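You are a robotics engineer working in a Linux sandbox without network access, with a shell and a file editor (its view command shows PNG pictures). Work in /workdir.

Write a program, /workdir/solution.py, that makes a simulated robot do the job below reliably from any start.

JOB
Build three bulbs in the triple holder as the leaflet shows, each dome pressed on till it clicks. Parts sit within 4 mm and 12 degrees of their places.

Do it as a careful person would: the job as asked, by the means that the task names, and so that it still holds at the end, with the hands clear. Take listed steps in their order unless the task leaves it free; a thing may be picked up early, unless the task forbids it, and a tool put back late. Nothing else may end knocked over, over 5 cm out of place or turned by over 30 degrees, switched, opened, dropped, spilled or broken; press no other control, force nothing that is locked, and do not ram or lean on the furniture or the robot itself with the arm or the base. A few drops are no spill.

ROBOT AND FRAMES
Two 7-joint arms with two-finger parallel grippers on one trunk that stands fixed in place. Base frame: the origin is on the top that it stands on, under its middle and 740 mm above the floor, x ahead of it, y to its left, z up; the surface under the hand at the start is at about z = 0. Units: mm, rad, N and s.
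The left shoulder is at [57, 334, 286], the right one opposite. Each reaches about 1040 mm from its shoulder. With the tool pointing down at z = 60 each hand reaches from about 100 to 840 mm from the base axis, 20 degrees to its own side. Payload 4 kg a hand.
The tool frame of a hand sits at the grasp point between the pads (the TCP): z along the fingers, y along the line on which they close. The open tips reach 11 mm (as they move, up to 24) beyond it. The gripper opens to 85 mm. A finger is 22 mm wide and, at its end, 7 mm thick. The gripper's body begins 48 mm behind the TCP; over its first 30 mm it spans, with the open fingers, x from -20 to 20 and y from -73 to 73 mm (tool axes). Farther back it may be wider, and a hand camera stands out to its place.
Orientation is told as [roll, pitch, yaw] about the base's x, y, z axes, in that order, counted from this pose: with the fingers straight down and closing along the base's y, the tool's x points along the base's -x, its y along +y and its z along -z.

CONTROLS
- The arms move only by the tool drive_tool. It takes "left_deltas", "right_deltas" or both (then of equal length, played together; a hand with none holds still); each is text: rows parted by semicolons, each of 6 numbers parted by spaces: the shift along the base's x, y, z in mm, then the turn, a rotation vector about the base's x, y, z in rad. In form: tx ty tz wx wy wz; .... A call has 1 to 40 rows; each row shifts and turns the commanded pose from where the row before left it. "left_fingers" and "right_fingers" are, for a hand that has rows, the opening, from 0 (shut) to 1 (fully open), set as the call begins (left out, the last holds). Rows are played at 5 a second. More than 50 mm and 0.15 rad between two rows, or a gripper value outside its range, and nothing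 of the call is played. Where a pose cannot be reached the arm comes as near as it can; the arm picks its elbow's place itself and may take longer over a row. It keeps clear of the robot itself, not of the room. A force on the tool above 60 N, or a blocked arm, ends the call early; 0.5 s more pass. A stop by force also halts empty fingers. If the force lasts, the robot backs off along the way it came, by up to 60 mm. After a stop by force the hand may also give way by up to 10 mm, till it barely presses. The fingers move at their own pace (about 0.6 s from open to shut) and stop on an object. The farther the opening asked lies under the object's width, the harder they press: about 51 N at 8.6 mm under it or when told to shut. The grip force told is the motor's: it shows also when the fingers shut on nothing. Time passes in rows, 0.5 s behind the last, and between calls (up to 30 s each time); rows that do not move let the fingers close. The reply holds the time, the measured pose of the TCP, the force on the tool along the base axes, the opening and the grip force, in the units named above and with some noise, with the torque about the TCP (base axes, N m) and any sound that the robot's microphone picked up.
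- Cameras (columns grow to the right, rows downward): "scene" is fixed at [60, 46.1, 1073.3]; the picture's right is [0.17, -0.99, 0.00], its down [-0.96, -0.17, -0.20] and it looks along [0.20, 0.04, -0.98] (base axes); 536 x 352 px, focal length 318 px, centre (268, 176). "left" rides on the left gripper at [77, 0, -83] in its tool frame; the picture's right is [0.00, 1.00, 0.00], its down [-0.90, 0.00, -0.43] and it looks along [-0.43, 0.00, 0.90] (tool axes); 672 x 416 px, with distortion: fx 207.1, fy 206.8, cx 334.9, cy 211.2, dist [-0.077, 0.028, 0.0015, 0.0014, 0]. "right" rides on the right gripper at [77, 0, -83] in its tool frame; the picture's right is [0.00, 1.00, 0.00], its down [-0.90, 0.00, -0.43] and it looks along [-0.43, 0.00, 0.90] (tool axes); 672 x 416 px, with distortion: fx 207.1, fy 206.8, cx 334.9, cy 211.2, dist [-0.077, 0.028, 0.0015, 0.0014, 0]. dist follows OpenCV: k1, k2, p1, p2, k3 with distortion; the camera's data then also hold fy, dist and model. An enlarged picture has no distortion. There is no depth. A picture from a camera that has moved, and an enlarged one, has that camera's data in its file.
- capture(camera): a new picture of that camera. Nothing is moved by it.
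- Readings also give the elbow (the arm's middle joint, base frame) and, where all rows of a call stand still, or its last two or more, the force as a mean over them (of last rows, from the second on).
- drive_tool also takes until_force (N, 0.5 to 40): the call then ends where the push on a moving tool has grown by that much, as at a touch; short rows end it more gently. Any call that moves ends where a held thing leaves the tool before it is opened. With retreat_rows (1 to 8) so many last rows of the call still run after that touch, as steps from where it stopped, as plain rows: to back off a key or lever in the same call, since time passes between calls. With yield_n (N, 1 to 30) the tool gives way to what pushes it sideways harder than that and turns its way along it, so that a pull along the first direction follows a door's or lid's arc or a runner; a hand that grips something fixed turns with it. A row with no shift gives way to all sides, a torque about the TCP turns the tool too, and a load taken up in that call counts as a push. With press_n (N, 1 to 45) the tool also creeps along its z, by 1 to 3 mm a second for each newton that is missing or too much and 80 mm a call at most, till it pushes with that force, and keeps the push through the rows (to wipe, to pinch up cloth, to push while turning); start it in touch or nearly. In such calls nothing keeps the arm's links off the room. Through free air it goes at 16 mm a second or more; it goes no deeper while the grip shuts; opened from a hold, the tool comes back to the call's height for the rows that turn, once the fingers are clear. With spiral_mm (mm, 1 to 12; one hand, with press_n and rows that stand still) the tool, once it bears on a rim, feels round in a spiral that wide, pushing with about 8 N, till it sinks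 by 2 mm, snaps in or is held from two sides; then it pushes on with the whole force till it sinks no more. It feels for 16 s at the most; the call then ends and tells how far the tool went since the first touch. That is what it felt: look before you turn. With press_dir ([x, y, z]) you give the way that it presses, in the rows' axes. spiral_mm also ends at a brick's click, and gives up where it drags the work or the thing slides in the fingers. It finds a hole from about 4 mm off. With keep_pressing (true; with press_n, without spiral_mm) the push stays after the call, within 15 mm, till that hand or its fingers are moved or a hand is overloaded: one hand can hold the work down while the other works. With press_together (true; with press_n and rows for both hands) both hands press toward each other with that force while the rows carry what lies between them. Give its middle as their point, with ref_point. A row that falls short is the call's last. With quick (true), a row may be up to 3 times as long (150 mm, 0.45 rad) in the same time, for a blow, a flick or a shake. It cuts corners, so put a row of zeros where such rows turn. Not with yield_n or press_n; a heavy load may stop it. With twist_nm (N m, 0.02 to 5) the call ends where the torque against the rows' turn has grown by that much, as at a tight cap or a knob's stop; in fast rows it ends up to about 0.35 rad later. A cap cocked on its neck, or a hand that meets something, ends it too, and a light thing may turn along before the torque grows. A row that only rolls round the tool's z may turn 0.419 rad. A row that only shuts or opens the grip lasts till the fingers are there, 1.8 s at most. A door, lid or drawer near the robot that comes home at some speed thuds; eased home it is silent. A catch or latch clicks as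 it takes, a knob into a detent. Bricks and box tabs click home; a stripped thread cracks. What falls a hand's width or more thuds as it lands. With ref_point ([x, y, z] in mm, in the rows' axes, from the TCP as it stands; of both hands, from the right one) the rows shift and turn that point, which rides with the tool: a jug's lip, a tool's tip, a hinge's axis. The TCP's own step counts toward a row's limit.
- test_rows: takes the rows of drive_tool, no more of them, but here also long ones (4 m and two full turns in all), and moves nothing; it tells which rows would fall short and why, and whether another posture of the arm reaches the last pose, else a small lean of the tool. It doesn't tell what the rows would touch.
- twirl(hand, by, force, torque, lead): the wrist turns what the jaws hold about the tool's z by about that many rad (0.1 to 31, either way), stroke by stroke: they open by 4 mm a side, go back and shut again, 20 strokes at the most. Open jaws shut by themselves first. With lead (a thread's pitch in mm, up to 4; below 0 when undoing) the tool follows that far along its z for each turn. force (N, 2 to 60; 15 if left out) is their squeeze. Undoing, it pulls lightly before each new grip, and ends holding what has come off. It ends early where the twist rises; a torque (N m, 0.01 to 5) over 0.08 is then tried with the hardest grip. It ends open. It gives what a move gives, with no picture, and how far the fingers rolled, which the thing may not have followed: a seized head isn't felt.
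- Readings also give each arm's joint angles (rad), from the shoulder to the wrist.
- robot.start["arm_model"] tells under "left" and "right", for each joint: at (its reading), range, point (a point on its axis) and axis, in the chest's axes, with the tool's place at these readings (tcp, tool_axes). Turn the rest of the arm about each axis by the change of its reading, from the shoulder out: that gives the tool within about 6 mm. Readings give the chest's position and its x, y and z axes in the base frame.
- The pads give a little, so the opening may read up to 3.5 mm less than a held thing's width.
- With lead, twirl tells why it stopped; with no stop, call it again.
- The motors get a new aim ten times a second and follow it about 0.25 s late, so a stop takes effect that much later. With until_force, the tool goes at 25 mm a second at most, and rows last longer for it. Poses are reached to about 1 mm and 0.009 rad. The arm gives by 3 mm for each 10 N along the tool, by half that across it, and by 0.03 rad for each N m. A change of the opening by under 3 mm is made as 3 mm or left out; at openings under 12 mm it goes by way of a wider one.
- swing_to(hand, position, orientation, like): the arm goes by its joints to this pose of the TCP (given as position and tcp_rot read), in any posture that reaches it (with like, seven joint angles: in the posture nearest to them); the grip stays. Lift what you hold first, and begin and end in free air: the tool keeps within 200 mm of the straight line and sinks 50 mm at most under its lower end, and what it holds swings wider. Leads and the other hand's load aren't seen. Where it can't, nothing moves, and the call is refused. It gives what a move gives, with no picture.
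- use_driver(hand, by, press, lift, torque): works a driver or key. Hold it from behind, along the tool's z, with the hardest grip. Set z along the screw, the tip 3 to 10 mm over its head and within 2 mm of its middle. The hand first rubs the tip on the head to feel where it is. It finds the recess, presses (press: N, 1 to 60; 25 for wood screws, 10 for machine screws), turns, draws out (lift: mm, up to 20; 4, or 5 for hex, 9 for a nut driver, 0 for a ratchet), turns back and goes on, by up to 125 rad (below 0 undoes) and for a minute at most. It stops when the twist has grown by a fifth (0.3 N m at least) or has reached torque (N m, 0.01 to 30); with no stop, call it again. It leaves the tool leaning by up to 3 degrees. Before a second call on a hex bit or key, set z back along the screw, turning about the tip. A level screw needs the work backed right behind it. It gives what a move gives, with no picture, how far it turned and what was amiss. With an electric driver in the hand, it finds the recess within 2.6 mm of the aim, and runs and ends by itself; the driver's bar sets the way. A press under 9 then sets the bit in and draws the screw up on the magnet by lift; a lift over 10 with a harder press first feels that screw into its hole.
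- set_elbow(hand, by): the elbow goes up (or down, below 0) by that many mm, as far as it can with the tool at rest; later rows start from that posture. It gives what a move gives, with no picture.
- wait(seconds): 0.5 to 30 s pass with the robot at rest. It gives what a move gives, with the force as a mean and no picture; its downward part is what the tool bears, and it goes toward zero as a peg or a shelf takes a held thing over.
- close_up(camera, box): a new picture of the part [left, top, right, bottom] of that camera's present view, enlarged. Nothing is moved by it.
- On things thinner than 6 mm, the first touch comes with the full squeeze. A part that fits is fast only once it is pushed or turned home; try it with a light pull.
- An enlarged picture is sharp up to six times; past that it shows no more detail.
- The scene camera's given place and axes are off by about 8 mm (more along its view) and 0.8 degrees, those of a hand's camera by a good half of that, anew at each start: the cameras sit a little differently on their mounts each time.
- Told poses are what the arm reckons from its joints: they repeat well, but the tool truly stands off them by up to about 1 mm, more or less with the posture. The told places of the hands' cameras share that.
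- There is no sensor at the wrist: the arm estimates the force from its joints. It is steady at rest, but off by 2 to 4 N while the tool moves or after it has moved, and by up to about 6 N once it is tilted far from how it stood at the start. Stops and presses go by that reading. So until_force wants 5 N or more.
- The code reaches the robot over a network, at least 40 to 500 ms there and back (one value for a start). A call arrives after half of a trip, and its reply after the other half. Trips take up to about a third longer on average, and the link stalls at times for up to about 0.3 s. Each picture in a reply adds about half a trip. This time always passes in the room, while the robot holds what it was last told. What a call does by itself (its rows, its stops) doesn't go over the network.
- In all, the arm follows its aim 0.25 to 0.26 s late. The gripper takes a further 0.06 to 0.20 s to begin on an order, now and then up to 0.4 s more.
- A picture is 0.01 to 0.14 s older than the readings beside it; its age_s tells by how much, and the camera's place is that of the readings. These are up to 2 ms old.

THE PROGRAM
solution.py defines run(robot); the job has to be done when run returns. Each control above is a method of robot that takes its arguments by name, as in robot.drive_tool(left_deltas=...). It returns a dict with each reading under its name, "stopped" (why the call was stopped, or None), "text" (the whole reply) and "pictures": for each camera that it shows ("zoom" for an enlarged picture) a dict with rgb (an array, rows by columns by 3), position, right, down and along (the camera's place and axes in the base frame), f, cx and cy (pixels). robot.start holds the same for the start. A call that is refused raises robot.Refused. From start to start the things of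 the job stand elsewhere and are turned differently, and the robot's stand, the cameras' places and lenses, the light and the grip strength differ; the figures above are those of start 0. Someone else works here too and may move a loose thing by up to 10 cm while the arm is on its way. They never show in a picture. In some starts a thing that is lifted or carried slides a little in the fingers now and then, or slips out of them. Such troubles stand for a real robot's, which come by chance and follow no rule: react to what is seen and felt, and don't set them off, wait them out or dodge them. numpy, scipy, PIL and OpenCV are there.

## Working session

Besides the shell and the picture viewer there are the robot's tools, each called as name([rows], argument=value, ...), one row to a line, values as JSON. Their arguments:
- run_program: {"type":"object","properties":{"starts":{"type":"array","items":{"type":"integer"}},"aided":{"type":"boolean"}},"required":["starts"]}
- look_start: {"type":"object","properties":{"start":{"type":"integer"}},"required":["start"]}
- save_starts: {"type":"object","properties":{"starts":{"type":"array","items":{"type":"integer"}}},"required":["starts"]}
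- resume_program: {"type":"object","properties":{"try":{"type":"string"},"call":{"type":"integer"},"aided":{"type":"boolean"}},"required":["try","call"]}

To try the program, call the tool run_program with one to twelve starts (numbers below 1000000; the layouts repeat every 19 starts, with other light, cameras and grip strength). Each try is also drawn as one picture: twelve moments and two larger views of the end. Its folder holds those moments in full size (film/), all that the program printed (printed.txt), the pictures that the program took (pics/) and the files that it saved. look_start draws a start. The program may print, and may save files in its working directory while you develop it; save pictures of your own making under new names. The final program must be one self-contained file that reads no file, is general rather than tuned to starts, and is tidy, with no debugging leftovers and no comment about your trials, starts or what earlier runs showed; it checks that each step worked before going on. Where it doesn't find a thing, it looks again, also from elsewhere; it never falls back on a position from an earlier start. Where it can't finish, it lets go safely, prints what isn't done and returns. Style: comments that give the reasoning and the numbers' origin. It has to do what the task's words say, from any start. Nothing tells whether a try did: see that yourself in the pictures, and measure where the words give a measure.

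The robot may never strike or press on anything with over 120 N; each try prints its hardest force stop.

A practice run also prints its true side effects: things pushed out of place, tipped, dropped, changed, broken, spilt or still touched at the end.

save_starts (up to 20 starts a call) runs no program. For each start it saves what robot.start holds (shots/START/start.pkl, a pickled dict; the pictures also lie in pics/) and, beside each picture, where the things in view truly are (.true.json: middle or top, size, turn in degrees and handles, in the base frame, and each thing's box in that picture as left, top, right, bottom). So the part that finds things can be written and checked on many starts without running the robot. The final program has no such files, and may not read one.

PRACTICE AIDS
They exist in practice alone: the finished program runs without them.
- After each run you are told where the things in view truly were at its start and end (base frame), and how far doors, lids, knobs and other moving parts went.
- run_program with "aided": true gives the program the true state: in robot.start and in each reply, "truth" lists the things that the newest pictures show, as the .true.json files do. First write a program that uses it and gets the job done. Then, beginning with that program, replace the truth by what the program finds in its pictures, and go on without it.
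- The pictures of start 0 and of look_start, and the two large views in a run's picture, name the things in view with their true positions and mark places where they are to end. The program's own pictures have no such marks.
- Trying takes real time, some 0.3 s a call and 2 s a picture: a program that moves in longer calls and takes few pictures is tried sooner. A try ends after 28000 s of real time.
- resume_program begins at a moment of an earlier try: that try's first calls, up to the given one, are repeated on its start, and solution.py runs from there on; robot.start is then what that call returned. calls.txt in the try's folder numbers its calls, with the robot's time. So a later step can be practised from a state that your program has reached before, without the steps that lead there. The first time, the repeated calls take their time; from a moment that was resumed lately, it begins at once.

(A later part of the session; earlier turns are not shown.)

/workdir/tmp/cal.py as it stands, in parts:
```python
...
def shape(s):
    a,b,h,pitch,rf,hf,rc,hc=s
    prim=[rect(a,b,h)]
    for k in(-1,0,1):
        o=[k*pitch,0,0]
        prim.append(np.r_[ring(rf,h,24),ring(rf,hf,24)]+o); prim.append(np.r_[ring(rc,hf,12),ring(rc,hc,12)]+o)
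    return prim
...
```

run_program(starts=[144,145,146,147,148,149,150,151,152,153,154,155], aided=false)

```text
start 144: the program ran to its end; ended at 841 s after 485 calls; force stops 0; side effects: none; picture: runs/050_start144/film.png
truly, at the start (base frame, mm): bulb housing middle [461.0, 68.0, 35.0], turned 45.0 degrees; lamp driver middle [132.0, -217.0, 19.0], turned 21.0 degrees; diode plate middle [233.0, -109.0, 8.0], turned 174.0 degrees; bulb housing middle [96.0, 108.0, 35.0], turned 42.0 degrees; diode plate middle [417.0, -230.0, 8.0], turned -16.0 degrees; bulb housing middle [197.0, -30.0, 35.0], turned -25.0 degrees; diode plate middle [448.0, -101.0, 8.0], turned -95.0 degrees; bulb dome middle [355.0, 405.0, 16.0], turned 0.0 degrees; bulb dome middle [245.0, 524.0, 16.0], turned 157.0 degrees; bulb dome middle [533.0, 353.0, 16.0], turned -177.0 degrees; leaflet middle [623.0, 17.0, 133.0], turned -89.0 degrees; driver board block middle [250.0, -250.0, 9.0], turned -90.0 degrees; housing board middle [260.0, 320.0, 11.0], turned -90.0 degrees
truly, at the end (base frame, mm): bulb housing middle [300.0, 25.0, 59.0], turned 94.0 degrees; bulb housing middle [300.0, 115.0, 59.0], turned -91.0 degrees; bulb housing middle [300.0, -65.0, 59.0], turned -91.0 degrees; bulb dome middle [300.0, 25.0, 104.0], turned -58.0 degrees; bulb dome middle [300.0, 115.0, 104.0], turned 66.0 degrees; bulb dome middle [300.0, -65.0, 104.0], turned 154.0 degrees; driver board block middle [250.0, -250.0, 9.0], turned -90.0 degrees
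All three bulbs are built.

start 145: the program ran to its end; ended at 645 s after 439 calls; force stops 0; side effects: none; picture: runs/050_start145/film.png
truly, at the start (base frame, mm): bulb housing middle [175.0, -48.0, 35.0], turned -160.0 degrees; lamp driver middle [220.0, -286.0, 19.0], turned 141.0 degrees; diode plate middle [431.0, -377.0, 8.0], turned -2.0 degrees; bulb housing middle [311.0, 193.0, 35.0], turned 71.0 degrees; lamp driver middle [367.0, -404.0, 19.0], turned -23.0 degrees; diode plate middle [96.0, -167.0, 8.0], turned 38.0 degrees; bulb housing middle [404.0, -228.0, 35.0], turned 6.0 degrees; lamp driver middle [454.0, -469.0, 19.0], turned 142.0 degrees; diode plate middle [331.0, -546.0, 8.0], turned 124.0 degrees; bulb dome middle [400.0, -125.0, 16.0], turned 4.0 degrees; bulb dome middle [509.0, 61.0, 16.0], turned 96.0 degrees; bulb dome middle [515.0, 216.0, 16.0], turned 55.0 degrees; leaflet middle [587.0, -282.0, 133.0], turned -88.0 degrees; housing board middle [275.0, 140.0, 11.0], turned -69.0 degrees; driver board block middle [250.0, -450.0, 9.0], turned -90.0 degrees
truly, at the end (base frame, mm): bulb housing middle [300.0, -175.0, 59.0], turned 90.0 degrees; bulb housing middle [300.0, -85.0, 59.0], turned 90.0 degrees; diode plate middle [300.0, -84.0, 98.0], turned 68.0 degrees; bulb housing middle [300.0, -265.0, 59.0], turned 90.0 degrees; bulb dome middle [300.0, -265.0, 104.0], turned 4.0 degrees; bulb dome middle [300.0, -175.0, 104.0], turned 67.0 degrees; bulb dome middle [300.0, -85.0, 104.0], turned 25.0 degrees; driver board block middle [250.0, -450.0, 9.0], turned -90.0 degrees
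All three bulbs are built.

start 146: the program ran to its end; ended at 752 s after 466 calls; force stops 0; side effects: none; picture: runs/050_start146/film.png
truly, at the start (base frame, mm): bulb housing middle [454.0, 59.0, 35.0], turned -58.0 degrees; lamp driver middle [377.0, -226.0, 19.0], turned -164.0 degrees; diode plate middle [393.0, -145.0, 8.0], turned -159.0 degrees; bulb housing middle [160.0, -19.0, 35.0], turned 135.0 degrees; lamp driver middle [377.0, -285.0, 19.0], turned 157.0 degrees; diode plate middle [366.0, -531.0, 8.0], turned -52.0 degrees; bulb housing middle [175.0, 214.0, 35.0], turned -25.0 degrees; lamp driver middle [373.0, -464.0, 19.0], turned 143.0 degrees; diode plate middle [179.0, -383.0, 8.0], turned -101.0 degrees; bulb dome middle [139.0, -175.0, 16.0], turned -163.0 degrees; bulb dome middle [567.0, 119.0, 16.0], turned 75.0 degrees; bulb dome middle [348.0, 150.0, 16.0], turned 173.0 degrees; leaflet middle [577.0, -224.0, 133.0], turned -85.0 degrees; housing board middle [260.0, 120.0, 11.0], turned -90.0 degrees; driver board block middle [250.0, -450.0, 9.0], turned -90.0 degrees
truly, at the end (base frame, mm): bulb housing middle [300.0, -175.0, 59.0], turned -89.0 degrees; bulb housing middle [300.0, -264.0, 59.0], turned 90.0 degrees; bulb housing middle [300.0, -85.0, 59.0], turned -90.0 degrees; bulb dome middle [300.0, -264.0, 104.0], turned -159.0 degrees; bulb dome middle [300.0, -175.0, 104.0], turned 74.0 degrees; bulb dome middle [300.0, -85.0, 104.0], turned 137.0 degrees; driver board block middle [250.0, -450.0, 9.0], turned -90.0 degrees
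All three bulbs are built.

start 147: the program ran to its end; ended at 797 s after 504 calls; force stops 0; side effects: none; picture: runs/050_start147/film.png
truly, at the start (base frame, mm): bulb housing middle [70.0, 99.0, 35.0], turned 46.0 degrees; diode plate middle [395.0, -304.0, 8.0], turned -15.0 degrees; bulb housing middle [181.0, -129.0, 35.0], turned 149.0 degrees; lamp driver middle [356.0, -452.0, 19.0], turned -46.0 degrees; diode plate middle [397.0, -186.0, 8.0], turned -93.0 degrees; bulb housing middle [411.0, -105.0, 35.0], turned -148.0 degrees; lamp driver middle [349.0, -510.0, 19.0], turned 76.0 degrees; diode plate middle [360.0, -394.0, 8.0], turned 78.0 degrees; bulb dome middle [377.0, 178.0, 16.0], turned 46.0 degrees; bulb dome middle [432.0, -15.0, 16.0], turned -160.0 degrees; bulb dome middle [105.0, -26.0, 16.0], turned 175.0 degrees; leaflet middle [616.0, -174.0, 133.0], turned -93.0 degrees; housing board middle [260.0, 120.0, 11.0], turned -90.0 degrees; driver board block middle [250.0, -450.0, 9.0], turned -90.0 degrees
truly, at the end (base frame, mm): bulb housing middle [300.0, -85.0, 59.0], turned -91.0 degrees; bulb housing middle [300.0, -264.0, 59.0], turned 90.0 degrees; bulb housing middle [300.0, -175.0, 59.0], turned -92.0 degrees; bulb dome middle [300.0, -85.0, 104.0], turned 22.0 degrees; bulb dome middle [300.0, -175.0, 104.0], turned -160.0 degrees; bulb dome middle [300.0, -264.0, 104.0], turned 178.0 degrees; driver board block middle [250.0, -450.0, 9.0], turned -90.0 degrees
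All three bulbs are built.

start 148: the program ran to its end; ended at 895 s after 571 calls; force stops 0; side effects: none; picture: runs/050_start148/film.png
truly, at the start (base frame, mm): bulb housing middle [135.0, -18.0, 35.0], turned -171.0 degrees; lamp driver middle [147.0, -269.0, 19.0], turned -168.0 degrees; diode plate middle [142.0, -205.0, 8.0], turned 121.0 degrees; bulb housing middle [142.0, -120.0, 35.0], turned 139.0 degrees; lamp driver middle [61.0, -256.0, 19.0], turned 34.0 degrees; diode plate middle [344.0, -424.0, 8.0], turned -149.0 degrees; bulb housing middle [189.0, 74.0, 35.0], turned -55.0 degrees; diode plate middle [376.0, -272.0, 8.0], turned 85.0 degrees; bulb dome middle [371.0, -189.0, 16.0], turned -91.0 degrees; bulb dome middle [435.0, 201.0, 16.0], turned 161.0 degrees; bulb dome middle [358.0, 68.0, 16.0], turned -166.0 degrees; leaflet middle [542.0, -157.0, 133.0], turned -86.0 degrees; driver board block middle [200.0, -450.0, 9.0], turned -90.0 degrees; housing board middle [205.0, 159.0, 11.0], turned -63.0 degrees
truly, at the end (base frame, mm): bulb housing middle [250.0, -174.0, 59.0], turned 90.0 degrees; diode plate middle [250.0, -86.0, 98.0], turned 123.0 degrees; bulb housing middle [250.0, -265.0, 59.0], turned 91.0 degrees; bulb housing middle [250.0, -85.0, 59.0], turned -88.0 degrees; bulb dome middle [250.0, -265.0, 104.0], turned -92.0 degrees; bulb dome middle [250.0, -85.0, 104.0], turned 94.0 degrees; bulb dome middle [250.0, -174.0, 104.0], turned 162.0 degrees; driver board block middle [200.0, -450.0, 9.0], turned -90.0 degrees
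All three bulbs are built.

start 149: the program ran to its end; ended at 776 s after 524 calls; force stops 0; side effects: none; picture: runs/050_start149/film.png
truly, at the start (base frame, mm): bulb housing middle [174.0, 264.0, 35.0], turned 69.0 degrees; lamp driver middle [89.0, -603.0, 19.0], turned 39.0 degrees; diode plate middle [270.0, -552.0, 8.0], turned -164.0 degrees; bulb housing middle [324.0, -35.0, 35.0], turned -17.0 degrees; lamp driver middle [272.0, -453.0, 19.0], turned 44.0 degrees; diode plate middle [328.0, -477.0, 8.0], turned -171.0 degrees; bulb housing middle [22.0, -152.0, 35.0], turned -121.0 degrees; lamp driver middle [350.0, -331.0, 19.0], turned 41.0 degrees; diode plate middle [380.0, -645.0, 8.0], turned -5.0 degrees; bulb dome middle [383.0, 59.0, 16.0], turned 153.0 degrees; bulb dome middle [282.0, 292.0, 16.0], turned 146.0 degrees; bulb dome middle [304.0, 192.0, 16.0], turned 86.0 degrees; leaflet middle [573.0, -227.0, 133.0], turned -90.0 degrees; housing board middle [210.0, 70.0, 11.0], turned -90.0 degrees
truly, at the end (base frame, mm): bulb housing middle [250.0, -135.0, 59.0], turned 90.0 degrees; bulb housing middle [250.0, -225.0, 59.0], turned -90.0 degrees; bulb housing middle [250.0, -315.0, 59.0], turned -90.0 degrees; bulb dome middle [250.0, -315.0, 104.0], turned 123.0 degrees; bulb dome middle [250.0, -135.0, 104.0], turned 87.0 degrees; bulb dome middle [250.0, -225.0, 104.0], turned 55.0 degrees; driver board block middle [200.0, -500.0, 9.0], turned -90.0 degrees
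All three bulbs are built.

start 150: the program ran to its end; ended at 923 s after 623 calls; force stops 0; side effects: none; picture: runs/050_start150/film.png
truly, at the start (base frame, mm): bulb housing middle [36.0, 201.0, 35.0], turned 115.0 degrees; lamp driver middle [322.0, -222.0, 19.0], turned -77.0 degrees; diode plate middle [19.0, -221.0, 8.0], turned -104.0 degrees; bulb housing middle [370.0, 158.0, 35.0], turned 13.0 degrees; lamp driver middle [344.0, -172.0, 19.0], turned -153.0 degrees; diode plate middle [391.0, -460.0, 8.0], turned 9.0 degrees; bulb housing middle [170.0, -198.0, 35.0], turned -65.0 degrees; lamp driver middle [297.0, -403.0, 19.0], turned 166.0 degrees; bulb dome middle [111.0, -5.0, 16.0], turned 178.0 degrees; bulb dome middle [130.0, -84.0, 16.0], turned -91.0 degrees; bulb dome middle [346.0, 16.0, 16.0], turned -126.0 degrees; leaflet middle [505.0, -175.0, 133.0], turned -90.0 degrees; housing board middle [210.0, 170.0, 11.0], turned -90.0 degrees
truly, at the end (base frame, mm): bulb housing middle [250.0, -35.0, 59.0], turned 90.0 degrees; bulb housing middle [250.0, -125.0, 59.0], turned -91.0 degrees; diode plate middle [250.0, -124.0, 98.0], turned 78.0 degrees; bulb housing middle [250.0, -215.0, 59.0], turned -90.0 degrees; diode plate middle [250.0, -34.0, 98.0], turned -113.0 degrees; bulb dome middle [250.0, -125.0, 104.0], turned 178.0 degrees; bulb dome middle [250.0, -215.0, 104.0], turned -62.0 degrees; bulb dome middle [250.0, -35.0, 104.0], turned -125.0 degrees; driver board block middle [200.0, -400.0, 9.0], turned -90.0 degrees
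Trying again: the housing does not go in.
Trying again: a housing is not in its place.
All three bulbs are built.

start 151: the program ran to its end; ended at 753 s after 476 calls; force stops 0; side effects: none; picture: runs/050_start151/film.png
truly, at the start (base frame, mm): bulb housing middle [384.0, 224.0, 35.0], turned 95.0 degrees; lamp driver middle [389.0, -311.0, 19.0], turned -102.0 degrees; diode plate middle [94.0, -153.0, 8.0], turned -90.0 degrees; bulb housing middle [204.0, 365.0, 35.0], turned -11.0 degrees; lamp driver middle [347.0, -447.0, 19.0], turned 58.0 degrees; diode plate middle [329.0, -393.0, 8.0], turned 48.0 degrees; bulb housing middle [112.0, 77.0, 35.0], turned -19.0 degrees; lamp driver middle [270.0, -303.0, 19.0], turned -29.0 degrees; bulb dome middle [384.0, -53.0, 16.0], turned -148.0 degrees; bulb dome middle [368.0, 95.0, 16.0], turned -162.0 degrees; bulb dome middle [87.0, -73.0, 16.0], turned -151.0 degrees; leaflet middle [570.0, -101.0, 133.0], turned -88.0 degrees; housing board middle [210.0, 170.0, 11.0], turned -90.0 degrees
truly, at the end (base frame, mm): bulb housing middle [250.0, -125.0, 59.0], turned 90.0 degrees; bulb housing middle [250.0, -35.0, 59.0], turned -90.0 degrees; diode plate middle [250.0, -35.0, 98.0], turned 107.0 degrees; bulb housing middle [250.0, -215.0, 59.0], turned -90.0 degrees; bulb dome middle [250.0, -125.0, 104.0], turned -146.0 degrees; bulb dome middle [250.0, -35.0, 104.0], turned 168.0 degrees; bulb dome middle [250.0, -215.0, 104.0], turned -93.0 degrees; driver board block middle [200.0, -400.0, 9.0], turned -90.0 degrees
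All three bulbs are built.

start 152: the program ran to its end; ended at 588 s after 441 calls; force stops 0; side effects: none; picture: runs/050_start152/film.png
truly, at the start (base frame, mm): bulb housing middle [440.0, 64.0, 35.0], turned 79.0 degrees; lamp driver middle [440.0, -289.0, 19.0], turned -134.0 degrees; diode plate middle [450.0, -43.0, 8.0], turned -94.0 degrees; bulb housing middle [138.0, 12.0, 35.0], turned -98.0 degrees; lamp driver middle [466.0, -335.0, 19.0], turned -51.0 degrees; diode plate middle [367.0, -246.0, 8.0], turned -12.0 degrees; bulb housing middle [521.0, 177.0, 35.0], turned -133.0 degrees; lamp driver middle [185.0, -191.0, 19.0], turned 170.0 degrees; diode plate middle [438.0, -236.0, 8.0], turned 152.0 degrees; bulb dome middle [406.0, -130.0, 16.0], turned 134.0 degrees; bulb dome middle [428.0, 139.0, 16.0], turned -179.0 degrees; bulb dome middle [439.0, 335.0, 16.0], turned 92.0 degrees; leaflet middle [601.0, -102.0, 133.0], turned -91.0 degrees; housing board middle [260.0, 220.0, 11.0], turned -90.0 degrees; driver board block middle [250.0, -350.0, 9.0], turned -90.0 degrees
truly, at the end (base frame, mm): bulb housing middle [300.0, -75.0, 59.0], turned 90.0 degrees; bulb housing middle [300.0, -165.0, 59.0], turned -89.0 degrees; bulb housing middle [300.0, 15.0, 59.0], turned -90.0 degrees; bulb dome middle [300.0, -165.0, 104.0], turned 134.0 degrees; bulb dome middle [300.0, -75.0, 104.0], turned 151.0 degrees; bulb dome middle [300.0, 15.0, 104.0], turned 32.0 degrees; driver board block middle [250.0, -350.0, 9.0], turned -90.0 degrees
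All three bulbs are built.

start 153: the program ran to its end; ended at 682 s after 492 calls; force stops 0; side effects: none; picture: runs/050_start153/film.png
truly, at the start (base frame, mm): bulb housing middle [400.0, 0.0, 35.0], turned -109.0 degrees; lamp driver middle [501.0, -496.0, 19.0], turned -33.0 degrees; diode plate middle [391.0, -251.0, 8.0], turned 105.0 degrees; bulb housing middle [52.0, 132.0, 35.0], turned 32.0 degrees; lamp driver middle [345.0, -398.0, 19.0], turned 173.0 degrees; diode plate middle [395.0, -336.0, 8.0], turned 154.0 degrees; bulb housing middle [165.0, -236.0, 35.0], turned -46.0 degrees; lamp driver middle [334.0, -546.0, 19.0], turned 46.0 degrees; diode plate middle [131.0, -651.0, 8.0], turned 38.0 degrees; bulb dome middle [426.0, -106.0, 16.0], turned 19.0 degrees; bulb dome middle [202.0, -118.0, 16.0], turned 94.0 degrees; bulb dome middle [489.0, 58.0, 16.0], turned -146.0 degrees; leaflet middle [611.0, -235.0, 133.0], turned -96.0 degrees; driver board block middle [250.0, -500.0, 9.0], turned -90.0 degrees; housing board middle [260.0, 70.0, 11.0], turned -90.0 degrees
truly, at the end (base frame, mm): bulb housing middle [300.0, -225.0, 59.0], turned -90.0 degrees; diode plate middle [300.0, -135.0, 98.0], turned 123.0 degrees; bulb housing middle [300.0, -135.0, 59.0], turned -89.0 degrees; bulb housing middle [300.0, -315.0, 59.0], turned -90.0 degrees; bulb dome middle [300.0, -225.0, 104.0], turned 19.0 degrees; bulb dome middle [300.0, -315.0, 104.0], turned -57.0 degrees; bulb dome middle [300.0, -135.0, 104.0], turned -176.0 degrees; driver board block middle [250.0, -500.0, 9.0], turned -90.0 degrees
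All three bulbs are built.

start 154: the program ran to its end; ended at 771 s after 478 calls; force stops 0; side effects: none; picture: runs/050_start154/film.png
truly, at the start (base frame, mm): bulb housing middle [310.0, 2.0, 35.0], turned -120.0 degrees; lamp driver middle [395.0, -189.0, 19.0], turned 12.0 degrees; diode plate middle [454.0, -289.0, 8.0], turned -146.0 degrees; bulb housing middle [177.0, 21.0, 35.0], turned 93.0 degrees; lamp driver middle [145.0, -254.0, 19.0], turned 145.0 degrees; diode plate middle [515.0, -414.0, 8.0], turned -128.0 degrees; bulb housing middle [452.0, 129.0, 35.0], turned 21.0 degrees; lamp driver middle [212.0, -200.0, 19.0], turned -28.0 degrees; diode plate middle [483.0, -513.0, 8.0], turned 96.0 degrees; bulb dome middle [140.0, -139.0, 16.0], turned 12.0 degrees; bulb dome middle [399.0, -60.0, 16.0], turned 37.0 degrees; bulb dome middle [357.0, 179.0, 16.0], turned -132.0 degrees; leaflet middle [609.0, -116.0, 133.0], turned -90.0 degrees; housing board middle [260.0, 120.0, 11.0], turned -90.0 degrees; driver board block middle [250.0, -450.0, 9.0], turned -90.0 degrees
truly, at the end (base frame, mm): bulb housing middle [300.0, -265.0, 59.0], turned -89.0 degrees; bulb housing middle [300.0, -175.0, 59.0], turned 90.0 degrees; bulb housing middle [300.0, -85.0, 59.0], turned -89.0 degrees; bulb dome middle [300.0, -265.0, 104.0], turned 72.0 degrees; bulb dome middle [300.0, -175.0, 104.0], turned 37.0 degrees; bulb dome middle [300.0, -85.0, 104.0], turned -161.0 degrees; driver board block middle [250.0, -450.0, 9.0], turned -90.0 degrees
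All three bulbs are built.

start 155: the program ran to its end; ended at 850 s after 535 calls; force stops 0; side effects: none; picture: runs/050_start155/film.png
truly, at the start (base frame, mm): bulb housing middle [322.0, 115.0, 35.0], turned -149.0 degrees; lamp driver middle [362.0, -178.0, 19.0], turned 25.0 degrees; diode plate middle [289.0, -551.0, 8.0], turned -122.0 degrees; bulb housing middle [301.0, -17.0, 35.0], turned -121.0 degrees; lamp driver middle [175.0, -168.0, 19.0], turned 163.0 degrees; diode plate middle [368.0, -380.0, 8.0], turned 11.0 degrees; bulb housing middle [90.0, -130.0, 35.0], turned -99.0 degrees; lamp driver middle [389.0, -513.0, 19.0], turned 178.0 degrees; diode plate middle [130.0, -639.0, 8.0], turned 142.0 degrees; bulb dome middle [379.0, 225.0, 16.0], turned -44.0 degrees; bulb dome middle [289.0, 244.0, 16.0], turned 108.0 degrees; bulb dome middle [68.0, 100.0, 16.0], turned -35.0 degrees; leaflet middle [538.0, -178.0, 133.0], turned -92.0 degrees; housing board middle [210.0, 70.0, 11.0], turned -90.0 degrees
truly, at the end (base frame, mm): bulb housing middle [250.0, -135.0, 59.0], turned -90.0 degrees; bulb housing middle [250.0, -315.0, 59.0], turned -89.0 degrees; bulb dome middle [250.0, -225.0, 104.0], turned -45.0 degrees; bulb dome middle [250.0, -135.0, 104.0], turned 79.0 degrees; bulb dome middle [250.0, -315.0, 104.0], turned 175.0 degrees; driver board block middle [200.0, -500.0, 9.0], turned -90.0 degrees
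Trying again: a housing is not where it was.
All three bulbs are built.
```

```bash
cd /workdir && cp solution.py tmp/final_050.py && rm -rf tmp/src_050 && cp -r src tmp/src_050 && cat tmp/t50.py && python tmp/t50.py 050; ls runs/050_start150 | head -20; ls runs/050_start150/pics | wc -l; cat runs/050_start150/printed.txt
```

```text
import glob,json,cv2,numpy as np,sys
rows=[]
for R in sorted(glob.glob(f'/workdir/runs/{sys.argv[1]}_start*')):
    ims=[]
    for j in sorted(glob.glob(R+'/pics/*zoom*.json')):
        d=json.load(open(j)); p=np.array(d['position'])
        if abs(p[2]-255)>3 or d['f']<500: continue
        A=np.array([d['right'],d['down'],d['along']]); l=A@np.array([0,0,94-p[2]]); u,v=d['f']*l[0]/l[2]+d['cx'],d['f']*l[1]/l[2]+d['cy']; r=d['f']/l[2]*36
        im=cv2.imread(j[:-4]+'png'); s=55/r
        ims.append(cv2.warpAffine(cv2.GaussianBlur(im,(0,0),0.9),np.array([[s,0,55-s*u],[0,s,55-s*v]]),(110,110)))
    row=np.zeros((110,110*14,3),np.uint8)
    for k,i in enumerate(ims[:14]): row[:,110*k:110*k+110]=i
    cv2.putText(row,R[-3:],(1480,60),0,0.8,(0,255,255),2); rows.append(row); print(R[-3:],len(ims),end='; ')
cv2.imwrite('/workdir/tmp/m.png',np.vstack(rows))
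144 12; 145 12; 146 12; 147 12; 148 12; 149 12; 150 13; 151 6; 152 12; 153 12; 154 12; 155 12; calls.txt
film
film.png
pics
printed.txt
solution.py
200
Trying again: the housing does not go in.
Trying again: a housing is not in its place.
All three bulbs are built.
```

View /workdir/runs/050_start150/film.png

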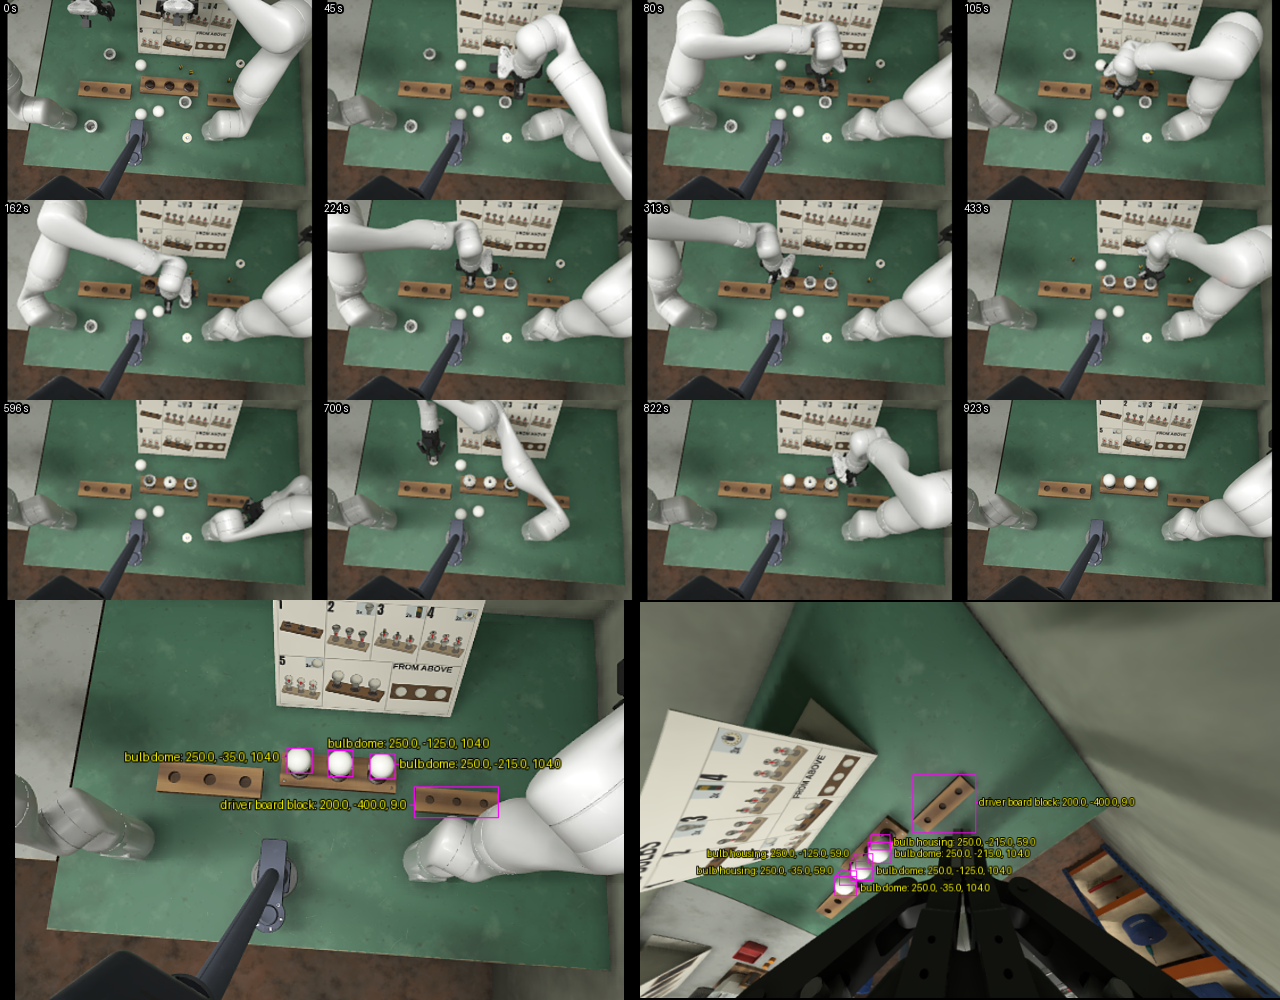

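```bash
cd /workdir && sed -i 's/abs(p\[2\]-255)>3/abs(p[2]-255)>9/' tmp/t50.py && python tmp/t50.py 050; echo; awk '{print}' runs/050_start150/calls.txt | cut -c1-230 | sed -n 1,3p; grep -n "" runs/050_start150/calls.txt | cut -c1-200 | awk -F'[ :]+' '{print}' | sed -n 140,235p
```

```text
144 12; 145 12; 146 12; 147 12; 148 12; 149 12; 150 13; 151 12; 152 12; 153 12; 154 12; 155 12; 
1 1.5 s drive_tool
2 3.7 s drive_tool
3 5.3 s drive_tool
140:140 242.3 s drive_tool
141:141 242.4 s close_up
142:142 242.6 s capture
143:143 244.9 s test_rows
144:144 247.8 s drive_tool
145:145 250.5 s drive_tool
146:146 253.7 s drive_tool
147:147 253.8 s test_rows
148:148 256.2 s drive_tool
149:149 258.6 s drive_tool
150:150 260.8 s drive_tool
151:151 261.9 s drive_tool
152:152 263.4 s set_elbow
153:153 263.5 s close_up
154:154 266.0 s drive_tool
155:155 268.1 s drive_tool
156:156 269.4 s drive_tool
157:157 270.6 s test_rows
158:158 272.9 s drive_tool
159:159 276.0 s drive_tool
160:160 279.0 s drive_tool
161:161 281.8 s drive_tool
162:162 284.4 s drive_tool
163:163 284.5 s test_rows
164:164 286.1 s drive_tool
165:165 286.4 s test_rows
166:166 287.4 s drive_tool
167:167 288.9 s drive_tool
168:168 290.0 s drive_tool
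169:169 290.1 s close_up
170:170 290.3 s capture
171:171 293.0 s drive_tool
172:172 293.2 s test_rows
173:173 294.5 s drive_tool
174:174 294.6 s close_up
175:175 297.0 s drive_tool
176:176 299.1 s drive_tool
177:177 300.3 s drive_tool
178:178 300.4 s test_rows
179:179 303.2 s drive_tool
180:180 303.4 s close_up
181:181 305.1 s drive_tool
182:182 305.9 s drive_tool
183:183 306.7 s drive_tool
184:184 307.5 s drive_tool
185:185 311.0 s drive_tool
186:186 312.3 s drive_tool
187:187 313.3 s drive_tool
188:188 313.4 s close_up
189:189 315.0 s drive_tool
190:190 315.8 s drive_tool
191:191 316.6 s drive_tool
192:192 317.6 s drive_tool
193:193 321.1 s drive_tool
194:194 322.4 s drive_tool
195:195 323.4 s drive_tool
196:196 323.5 s close_up
197:197 325.1 s drive_tool
198:198 325.9 s drive_tool
199:199 326.7 s drive_tool
200:200 327.6 s drive_tool
201:201 331.1 s drive_tool
202:202 332.3 s drive_tool
203:203 333.3 s drive_tool
204:204 333.4 s close_up
205:205 335.0 s drive_tool
206:206 335.8 s drive_tool
207:207 336.7 s drive_tool
208:208 337.5 s drive_tool
209:209 340.9 s drive_tool
210:210 342.2 s drive_tool
211:211 343.2 s drive_tool
212:212 344.8 s drive_tool
213:213 346.0 s test_rows
214:214 348.8 s drive_tool
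215:215 351.9 s drive_tool
216:216 353.3 s drive_tool
217:217 354.9 s drive_tool
218:218 355.1 s test_rows
219:219 357.1 s drive_tool
220:220 357.2 s capture
221:221 358.8 s test_rows
222:222 360.2 s drive_tool
223:223 360.3 s close_up
224:224 360.6 s test_rows
225:225 361.9 s drive_tool
226:226 362.0 s capture
227:227 363.4 s test_rows
228:228 365.4 s drive_tool
229:229 365.5 s close_up
230:230 365.7 s capture
231:231 368.4 s drive_tool
232:232 368.5 s test_rows
233:233 370.1 s drive_tool
234:234 370.2 s close_up
235:235 372.6 s drive_tool
```

View /workdir/tmp/m.png

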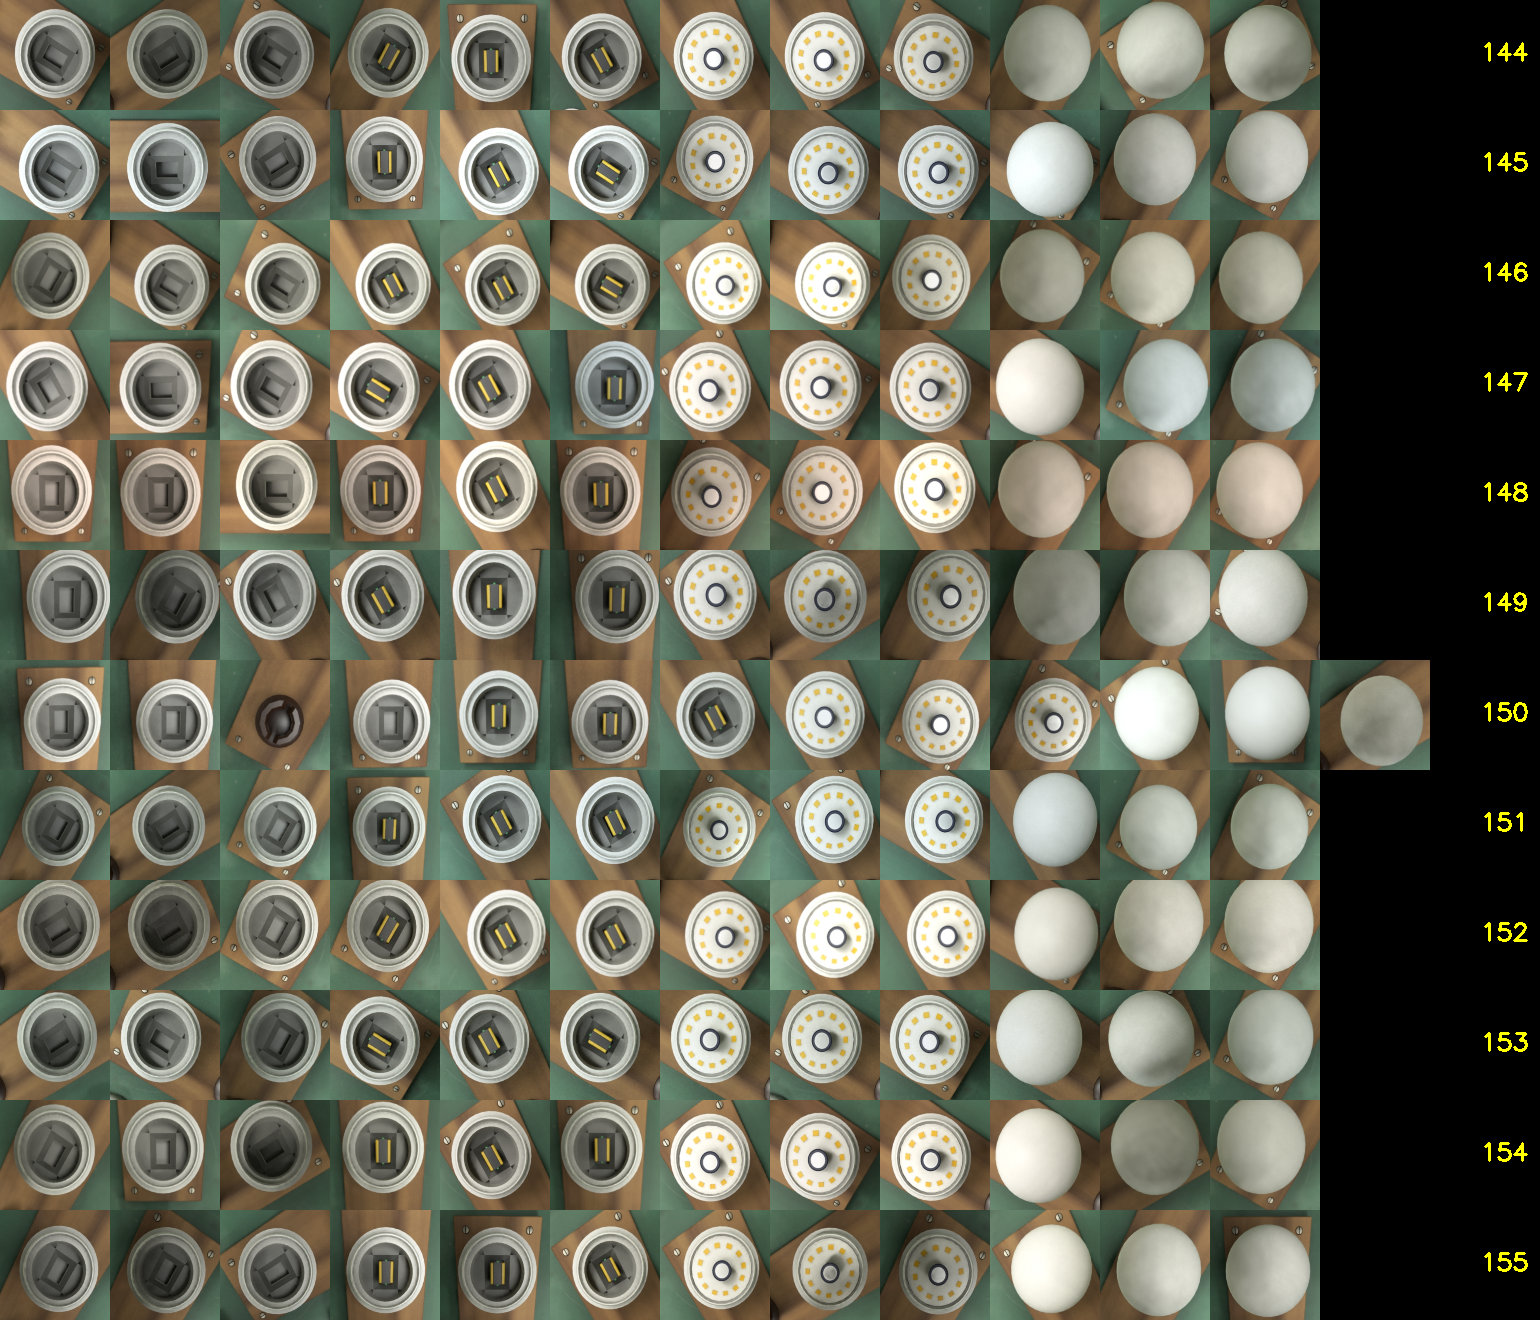

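```bash
cd /workdir && ls runs/050_start150/pics | grep png | tr '\n' ' ' | cut -c1-1800; echo; cat runs/050_start150/pics/$(ls runs/050_start150/pics | grep json | sed -n 30p); echo; grep -n "close_up\|capture" runs/050_start150/calls.txt | awk '{print $1,$2,$4}' | sed -n 1,60p | tr '\n' ';'; echo; grep -n "does not go in" -B45 -A25 src/f_job.py
```

```text
000_left.png 000_right.png 000_scene.png 015_right.png 018_right.png 023_right.png 027_right.png 036_left.png 039_left.png 043_left.png 048_zoom.png 054_zoom.png 059_zoom.png 063_zoom.png 074_zoom.png 077_zoom.png 082_zoom.png 090_zoom.png 103_zoom.png 104_left.png 108_zoom.png 117_zoom.png 130_zoom.png 133_zoom.png 134_left.png 137_zoom.png 147_zoom.png 159_zoom.png 170_zoom.png 171_right.png 183_zoom.png 201_zoom.png 202_left.png 206_zoom.png 213_zoom.png 222_zoom.png 230_zoom.png 239_zoom.png 256_left.png 259_zoom.png 262_left.png 265_zoom.png 266_left.png 271_zoom.png 277_zoom.png 289_zoom.png 295_zoom.png 296_right.png 302_zoom.png 317_zoom.png 318_right.png 323_zoom.png 331_zoom.png 342_zoom.png 349_zoom.png 350_left.png 354_zoom.png 361_zoom.png 371_zoom.png 378_zoom.png 379_right.png 383_zoom.png 392_zoom.png 404_zoom.png 407_zoom.png 408_right.png 412_zoom.png 420_zoom.png 431_zoom.png 437_zoom.png 438_right.png 443_zoom.png 466_zoom.png 467_left.png 471_zoom.png 477_zoom.png 487_zoom.png 490_zoom.png 491_left.png 501_zoom.png 523_zoom.png 524_left.png 528_zoom.png 536_zoom.png 548_zoom.png 551_zoom.png 552_left.png 560_zoom.png 568_zoom.png 579_zoom.png 593_zoom.png 594_right.png 598_zoom.png 607_zoom.png 617_zoom.png 631_zoom.png 632_right.png 644_zoom.png 651_zoom.png 661_zoom.png 

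{"position": [34.0, 200.1, 214.3], "right": [1.0, 0.0015, 0.0015], "down": [0.0007, -0.9032, 0.4292], "along": [0.002, -0.4292, -0.9032], "f": 207.1, "cx": 334.9, "cy": 211.2, "fy": 206.8, "dist": [-0.077, 0.028, 0.0015, 0.0014, 0], "model": "radial", "age_s": 0.023}
11:11 33.0 capture;14:14 36.0 capture;18:18 41.2 capture;21:21 44.8 capture;28:28 56.3 capture;31:31 58.7 capture;34:34 62.1 capture;38:38 70.7 close_up;43:43 76.8 close_up;47:47 82.9 close_up;50:50 85.7 close_up;58:58 105.0 close_up;61:61 107.1 close_up;65:65 113.1 close_up;71:71 126.1 close_up;81:81 163.7 close_up;82:82 163.9 capture;86:86 169.5 close_up;94:94 178.0 close_up;105:105 191.8 close_up;108:108 195.0 close_up;109:109 195.2 capture;112:112 197.7 close_up;121:121 209.8 close_up;132:132 224.5 close_up;141:141 242.4 close_up;142:142 242.6 capture;153:153 263.5 close_up;169:169 290.1 close_up;170:170 290.3 capture;174:174 294.6 close_up;180:180 303.4 close_up;188:188 313.4 close_up;196:196 323.5 close_up;204:204 333.4 close_up;220:220 357.2 capture;223:223 360.3 close_up;226:226 362.0 capture;229:229 365.5 close_up;230:230 365.7 capture;234:234 370.2 close_up;240:240 378.5 close_up;251:251 393.2 close_up;257:257 402.8 close_up;258:258 402.9 capture;263:263 411.1 close_up;277:277 433.3 close_up;278:278 433.5 capture;283:283 439.0 close_up;291:291 449.9 close_up;301:301 462.8 close_up;308:308 474.2 close_up;309:309 474.4 capture;313:313 478.8 close_up;319:319 486.9 close_up;329:329 499.3 close_up;335:335 509.3 close_up;336:336 509.5 capture;340:340 514.7 close_up;349:349 526.7 close_up;
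422-
423-    def find_seat(self, view, arm, socket, hidden):
424-        """Where a socket's axis is: by the socket itself, or by the rim of the housing in it."""
425-        pose = self.socket_pose(socket, arm)
426-        if self.filled[socket]:
427-            edges, base = [HOUSING.edge], shift(z=HOUSING.home)
428-        else:
429-            edges, base = holder_edges()[1][1], shift()
430-        x, share = fit([view], edges, lambda x: (shift(*x) @ pose @ base, None), [0, 0], [2, 2],
431-                       (3, 1.5, 0.8), lambda _: hidden)
432-        if share < 0.4:
433-            raise Trouble("the seat does not show")
434-        return shift(*x) @ pose
435-
436-    def insert(self, arm, socket):
437-        """Carry the held part to a socket, measure both, lower it into its seat and let go."""
438-        held, kind = arm.held, arm.held.kind
439-        for seat, above, beside in self.seatings(arm, held, socket):
440-            legs = arm.route_to(beside, then=[(beside, above, False), (above, seat, False)])
441-            if legs is not None:
442-                break
443-        else:
444-            raise Trouble("no way to the socket")
445-        self.due = socket
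446-        self.link.sounds.clear()
447-        arm.follow(legs)
448-        rim = self.room.socket_solids()[socket].top
449-        around = apply(self.socket_pose(socket), ring(32, rim - 10))
450-        # What the picture leaves least sure is how far along the tool's x the part sits.
451-        for dither in (0, 0, 1, -1):
452-            yaw = bearing((seat @ held.pose)[:2, 0])
453-            view = arm.close_up(np.vstack([around, apply(arm.pose, held.points)]))
454-            pose, share = measure_held(view, held)
455-            if share < 0.3:
456-                raise Trouble(f"the {kind.name} does not show in the hand")
457-            held.pose = pose
458-            axis = self.find_seat(view, arm, socket, view.robot | view.cover([apply(view.tool, held.points)], 3))
459-            seat = shift(*axis[:2, 3], kind.seat) @ turn(z=yaw) @ np.linalg.inv(held.pose) @ shift(x=dither)
460-            above = shift(z=above[2, 3] - seat[2, 3]) @ seat
461-            arm.move(above)
462-            if self.lower(arm, seat, rim):
463-                break
464-            arm.move(shift(z=above[2, 3] - arm.pose[2, 3]) @ arm.pose, step=10)
465-            arm.move(beside)
466-        else:
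467:            raise Trouble(f"the {kind.name} does not go in")
468-        # Between a housing's walls the fingers have room to open only a little.
469-        arm.let_go(kind.width + {DRIVER: 4, PLATE: 8}.get(kind, SPARE))
470-        self.room.built[socket] = kind.top
471-        arm.move(shift(z=HOVER) @ arm.pose, step=8)
472-
473-    def lower(self, arm, seat, rim):
474-        """Lower the held part from over the rim; tell whether it came down as far as it should."""
475-        kind = arm.held.kind
476-        arm.sink(shift(z=rim + 2.5 - kind.seat) @ seat)
477-        if kind is DRIVER:
478-            # Even if it has slid up, the fingertips go no more than 2 mm into the housing's bore.
479-            deepest = HOUSING.home + BORE[0, 2] - 2 + tip_reach(arm.gap)
480-            seat = shift(z=max(deepest - seat[2, 3], 0)) @ seat
481-            return not arm.feel(seat, 10) or arm.pose[2, 3] < seat[2, 3] + 3
482-        # A socket's chamfer pushes a housing sideways, with 7 N for each mm that it is off.
483-        arm.feel(shift(z=-6) @ seat, 18 if kind is HOUSING else 7, step=2)
484-        return arm.pose[2, 3] < seat[2, 3] + {HOUSING: 4, PLATE: 1.7, DOME: 4}[kind]
485-
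486-    def come_down(self, arm, socket, poses, gap):
487-        """Bring the empty hand gently down over a socket, toward the handiest of these poses."""
488-        arm.set_gap(gap)
489-        for pose in sorted(poses, key=lambda pose: abs(arm.coordinates(pose)[1] - arm.coordinates(arm.pose)[1])):
490-            hover = shift(z=HOVER) @ pose
491-            if arm.room_at(pose, gap, without=socket) > NEAR and arm.go(hover, then=[(hover, pose, False)]):
492-                arm.sink(shift(z=20) @ pose)
```

```bash
cd /workdir && cat > tmp/t54.py <<'EOF'
import cv2,numpy as np,sys
R=sys.argv[1]; ims=[]
for n in sys.argv[2:]:
    im=cv2.imread(f'/workdir/runs/{R}/pics/{n}.png'); h,w=im.shape[:2]; s=min(480/w,400/h)
    c=np.zeros((400,480,3),np.uint8); im=cv2.resize(im,None,fx=s,fy=s,interpolation=cv2.INTER_AREA); c[:im.shape[0],:im.shape[1]]=im[:400,:480]
    cv2.putText(c,n,(5,20),0,.7,(0,255,255),2); ims.append(c)
while len(ims)%3: ims.append(np.zeros_like(ims[0]))
cv2.imwrite('/workdir/tmp/m.png',np.vstack([np.hstack(ims[i:i+3]) for i in range(0,len(ims),3)]))
EOF
python tmp/t54.py 050_start150 201_zoom 206_zoom 213_zoom 222_zoom 230_zoom 239_zoom 256_left 259_zoom 262_left 265_zoom 271_zoom 277_zoom
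```

```text
(no output)
```

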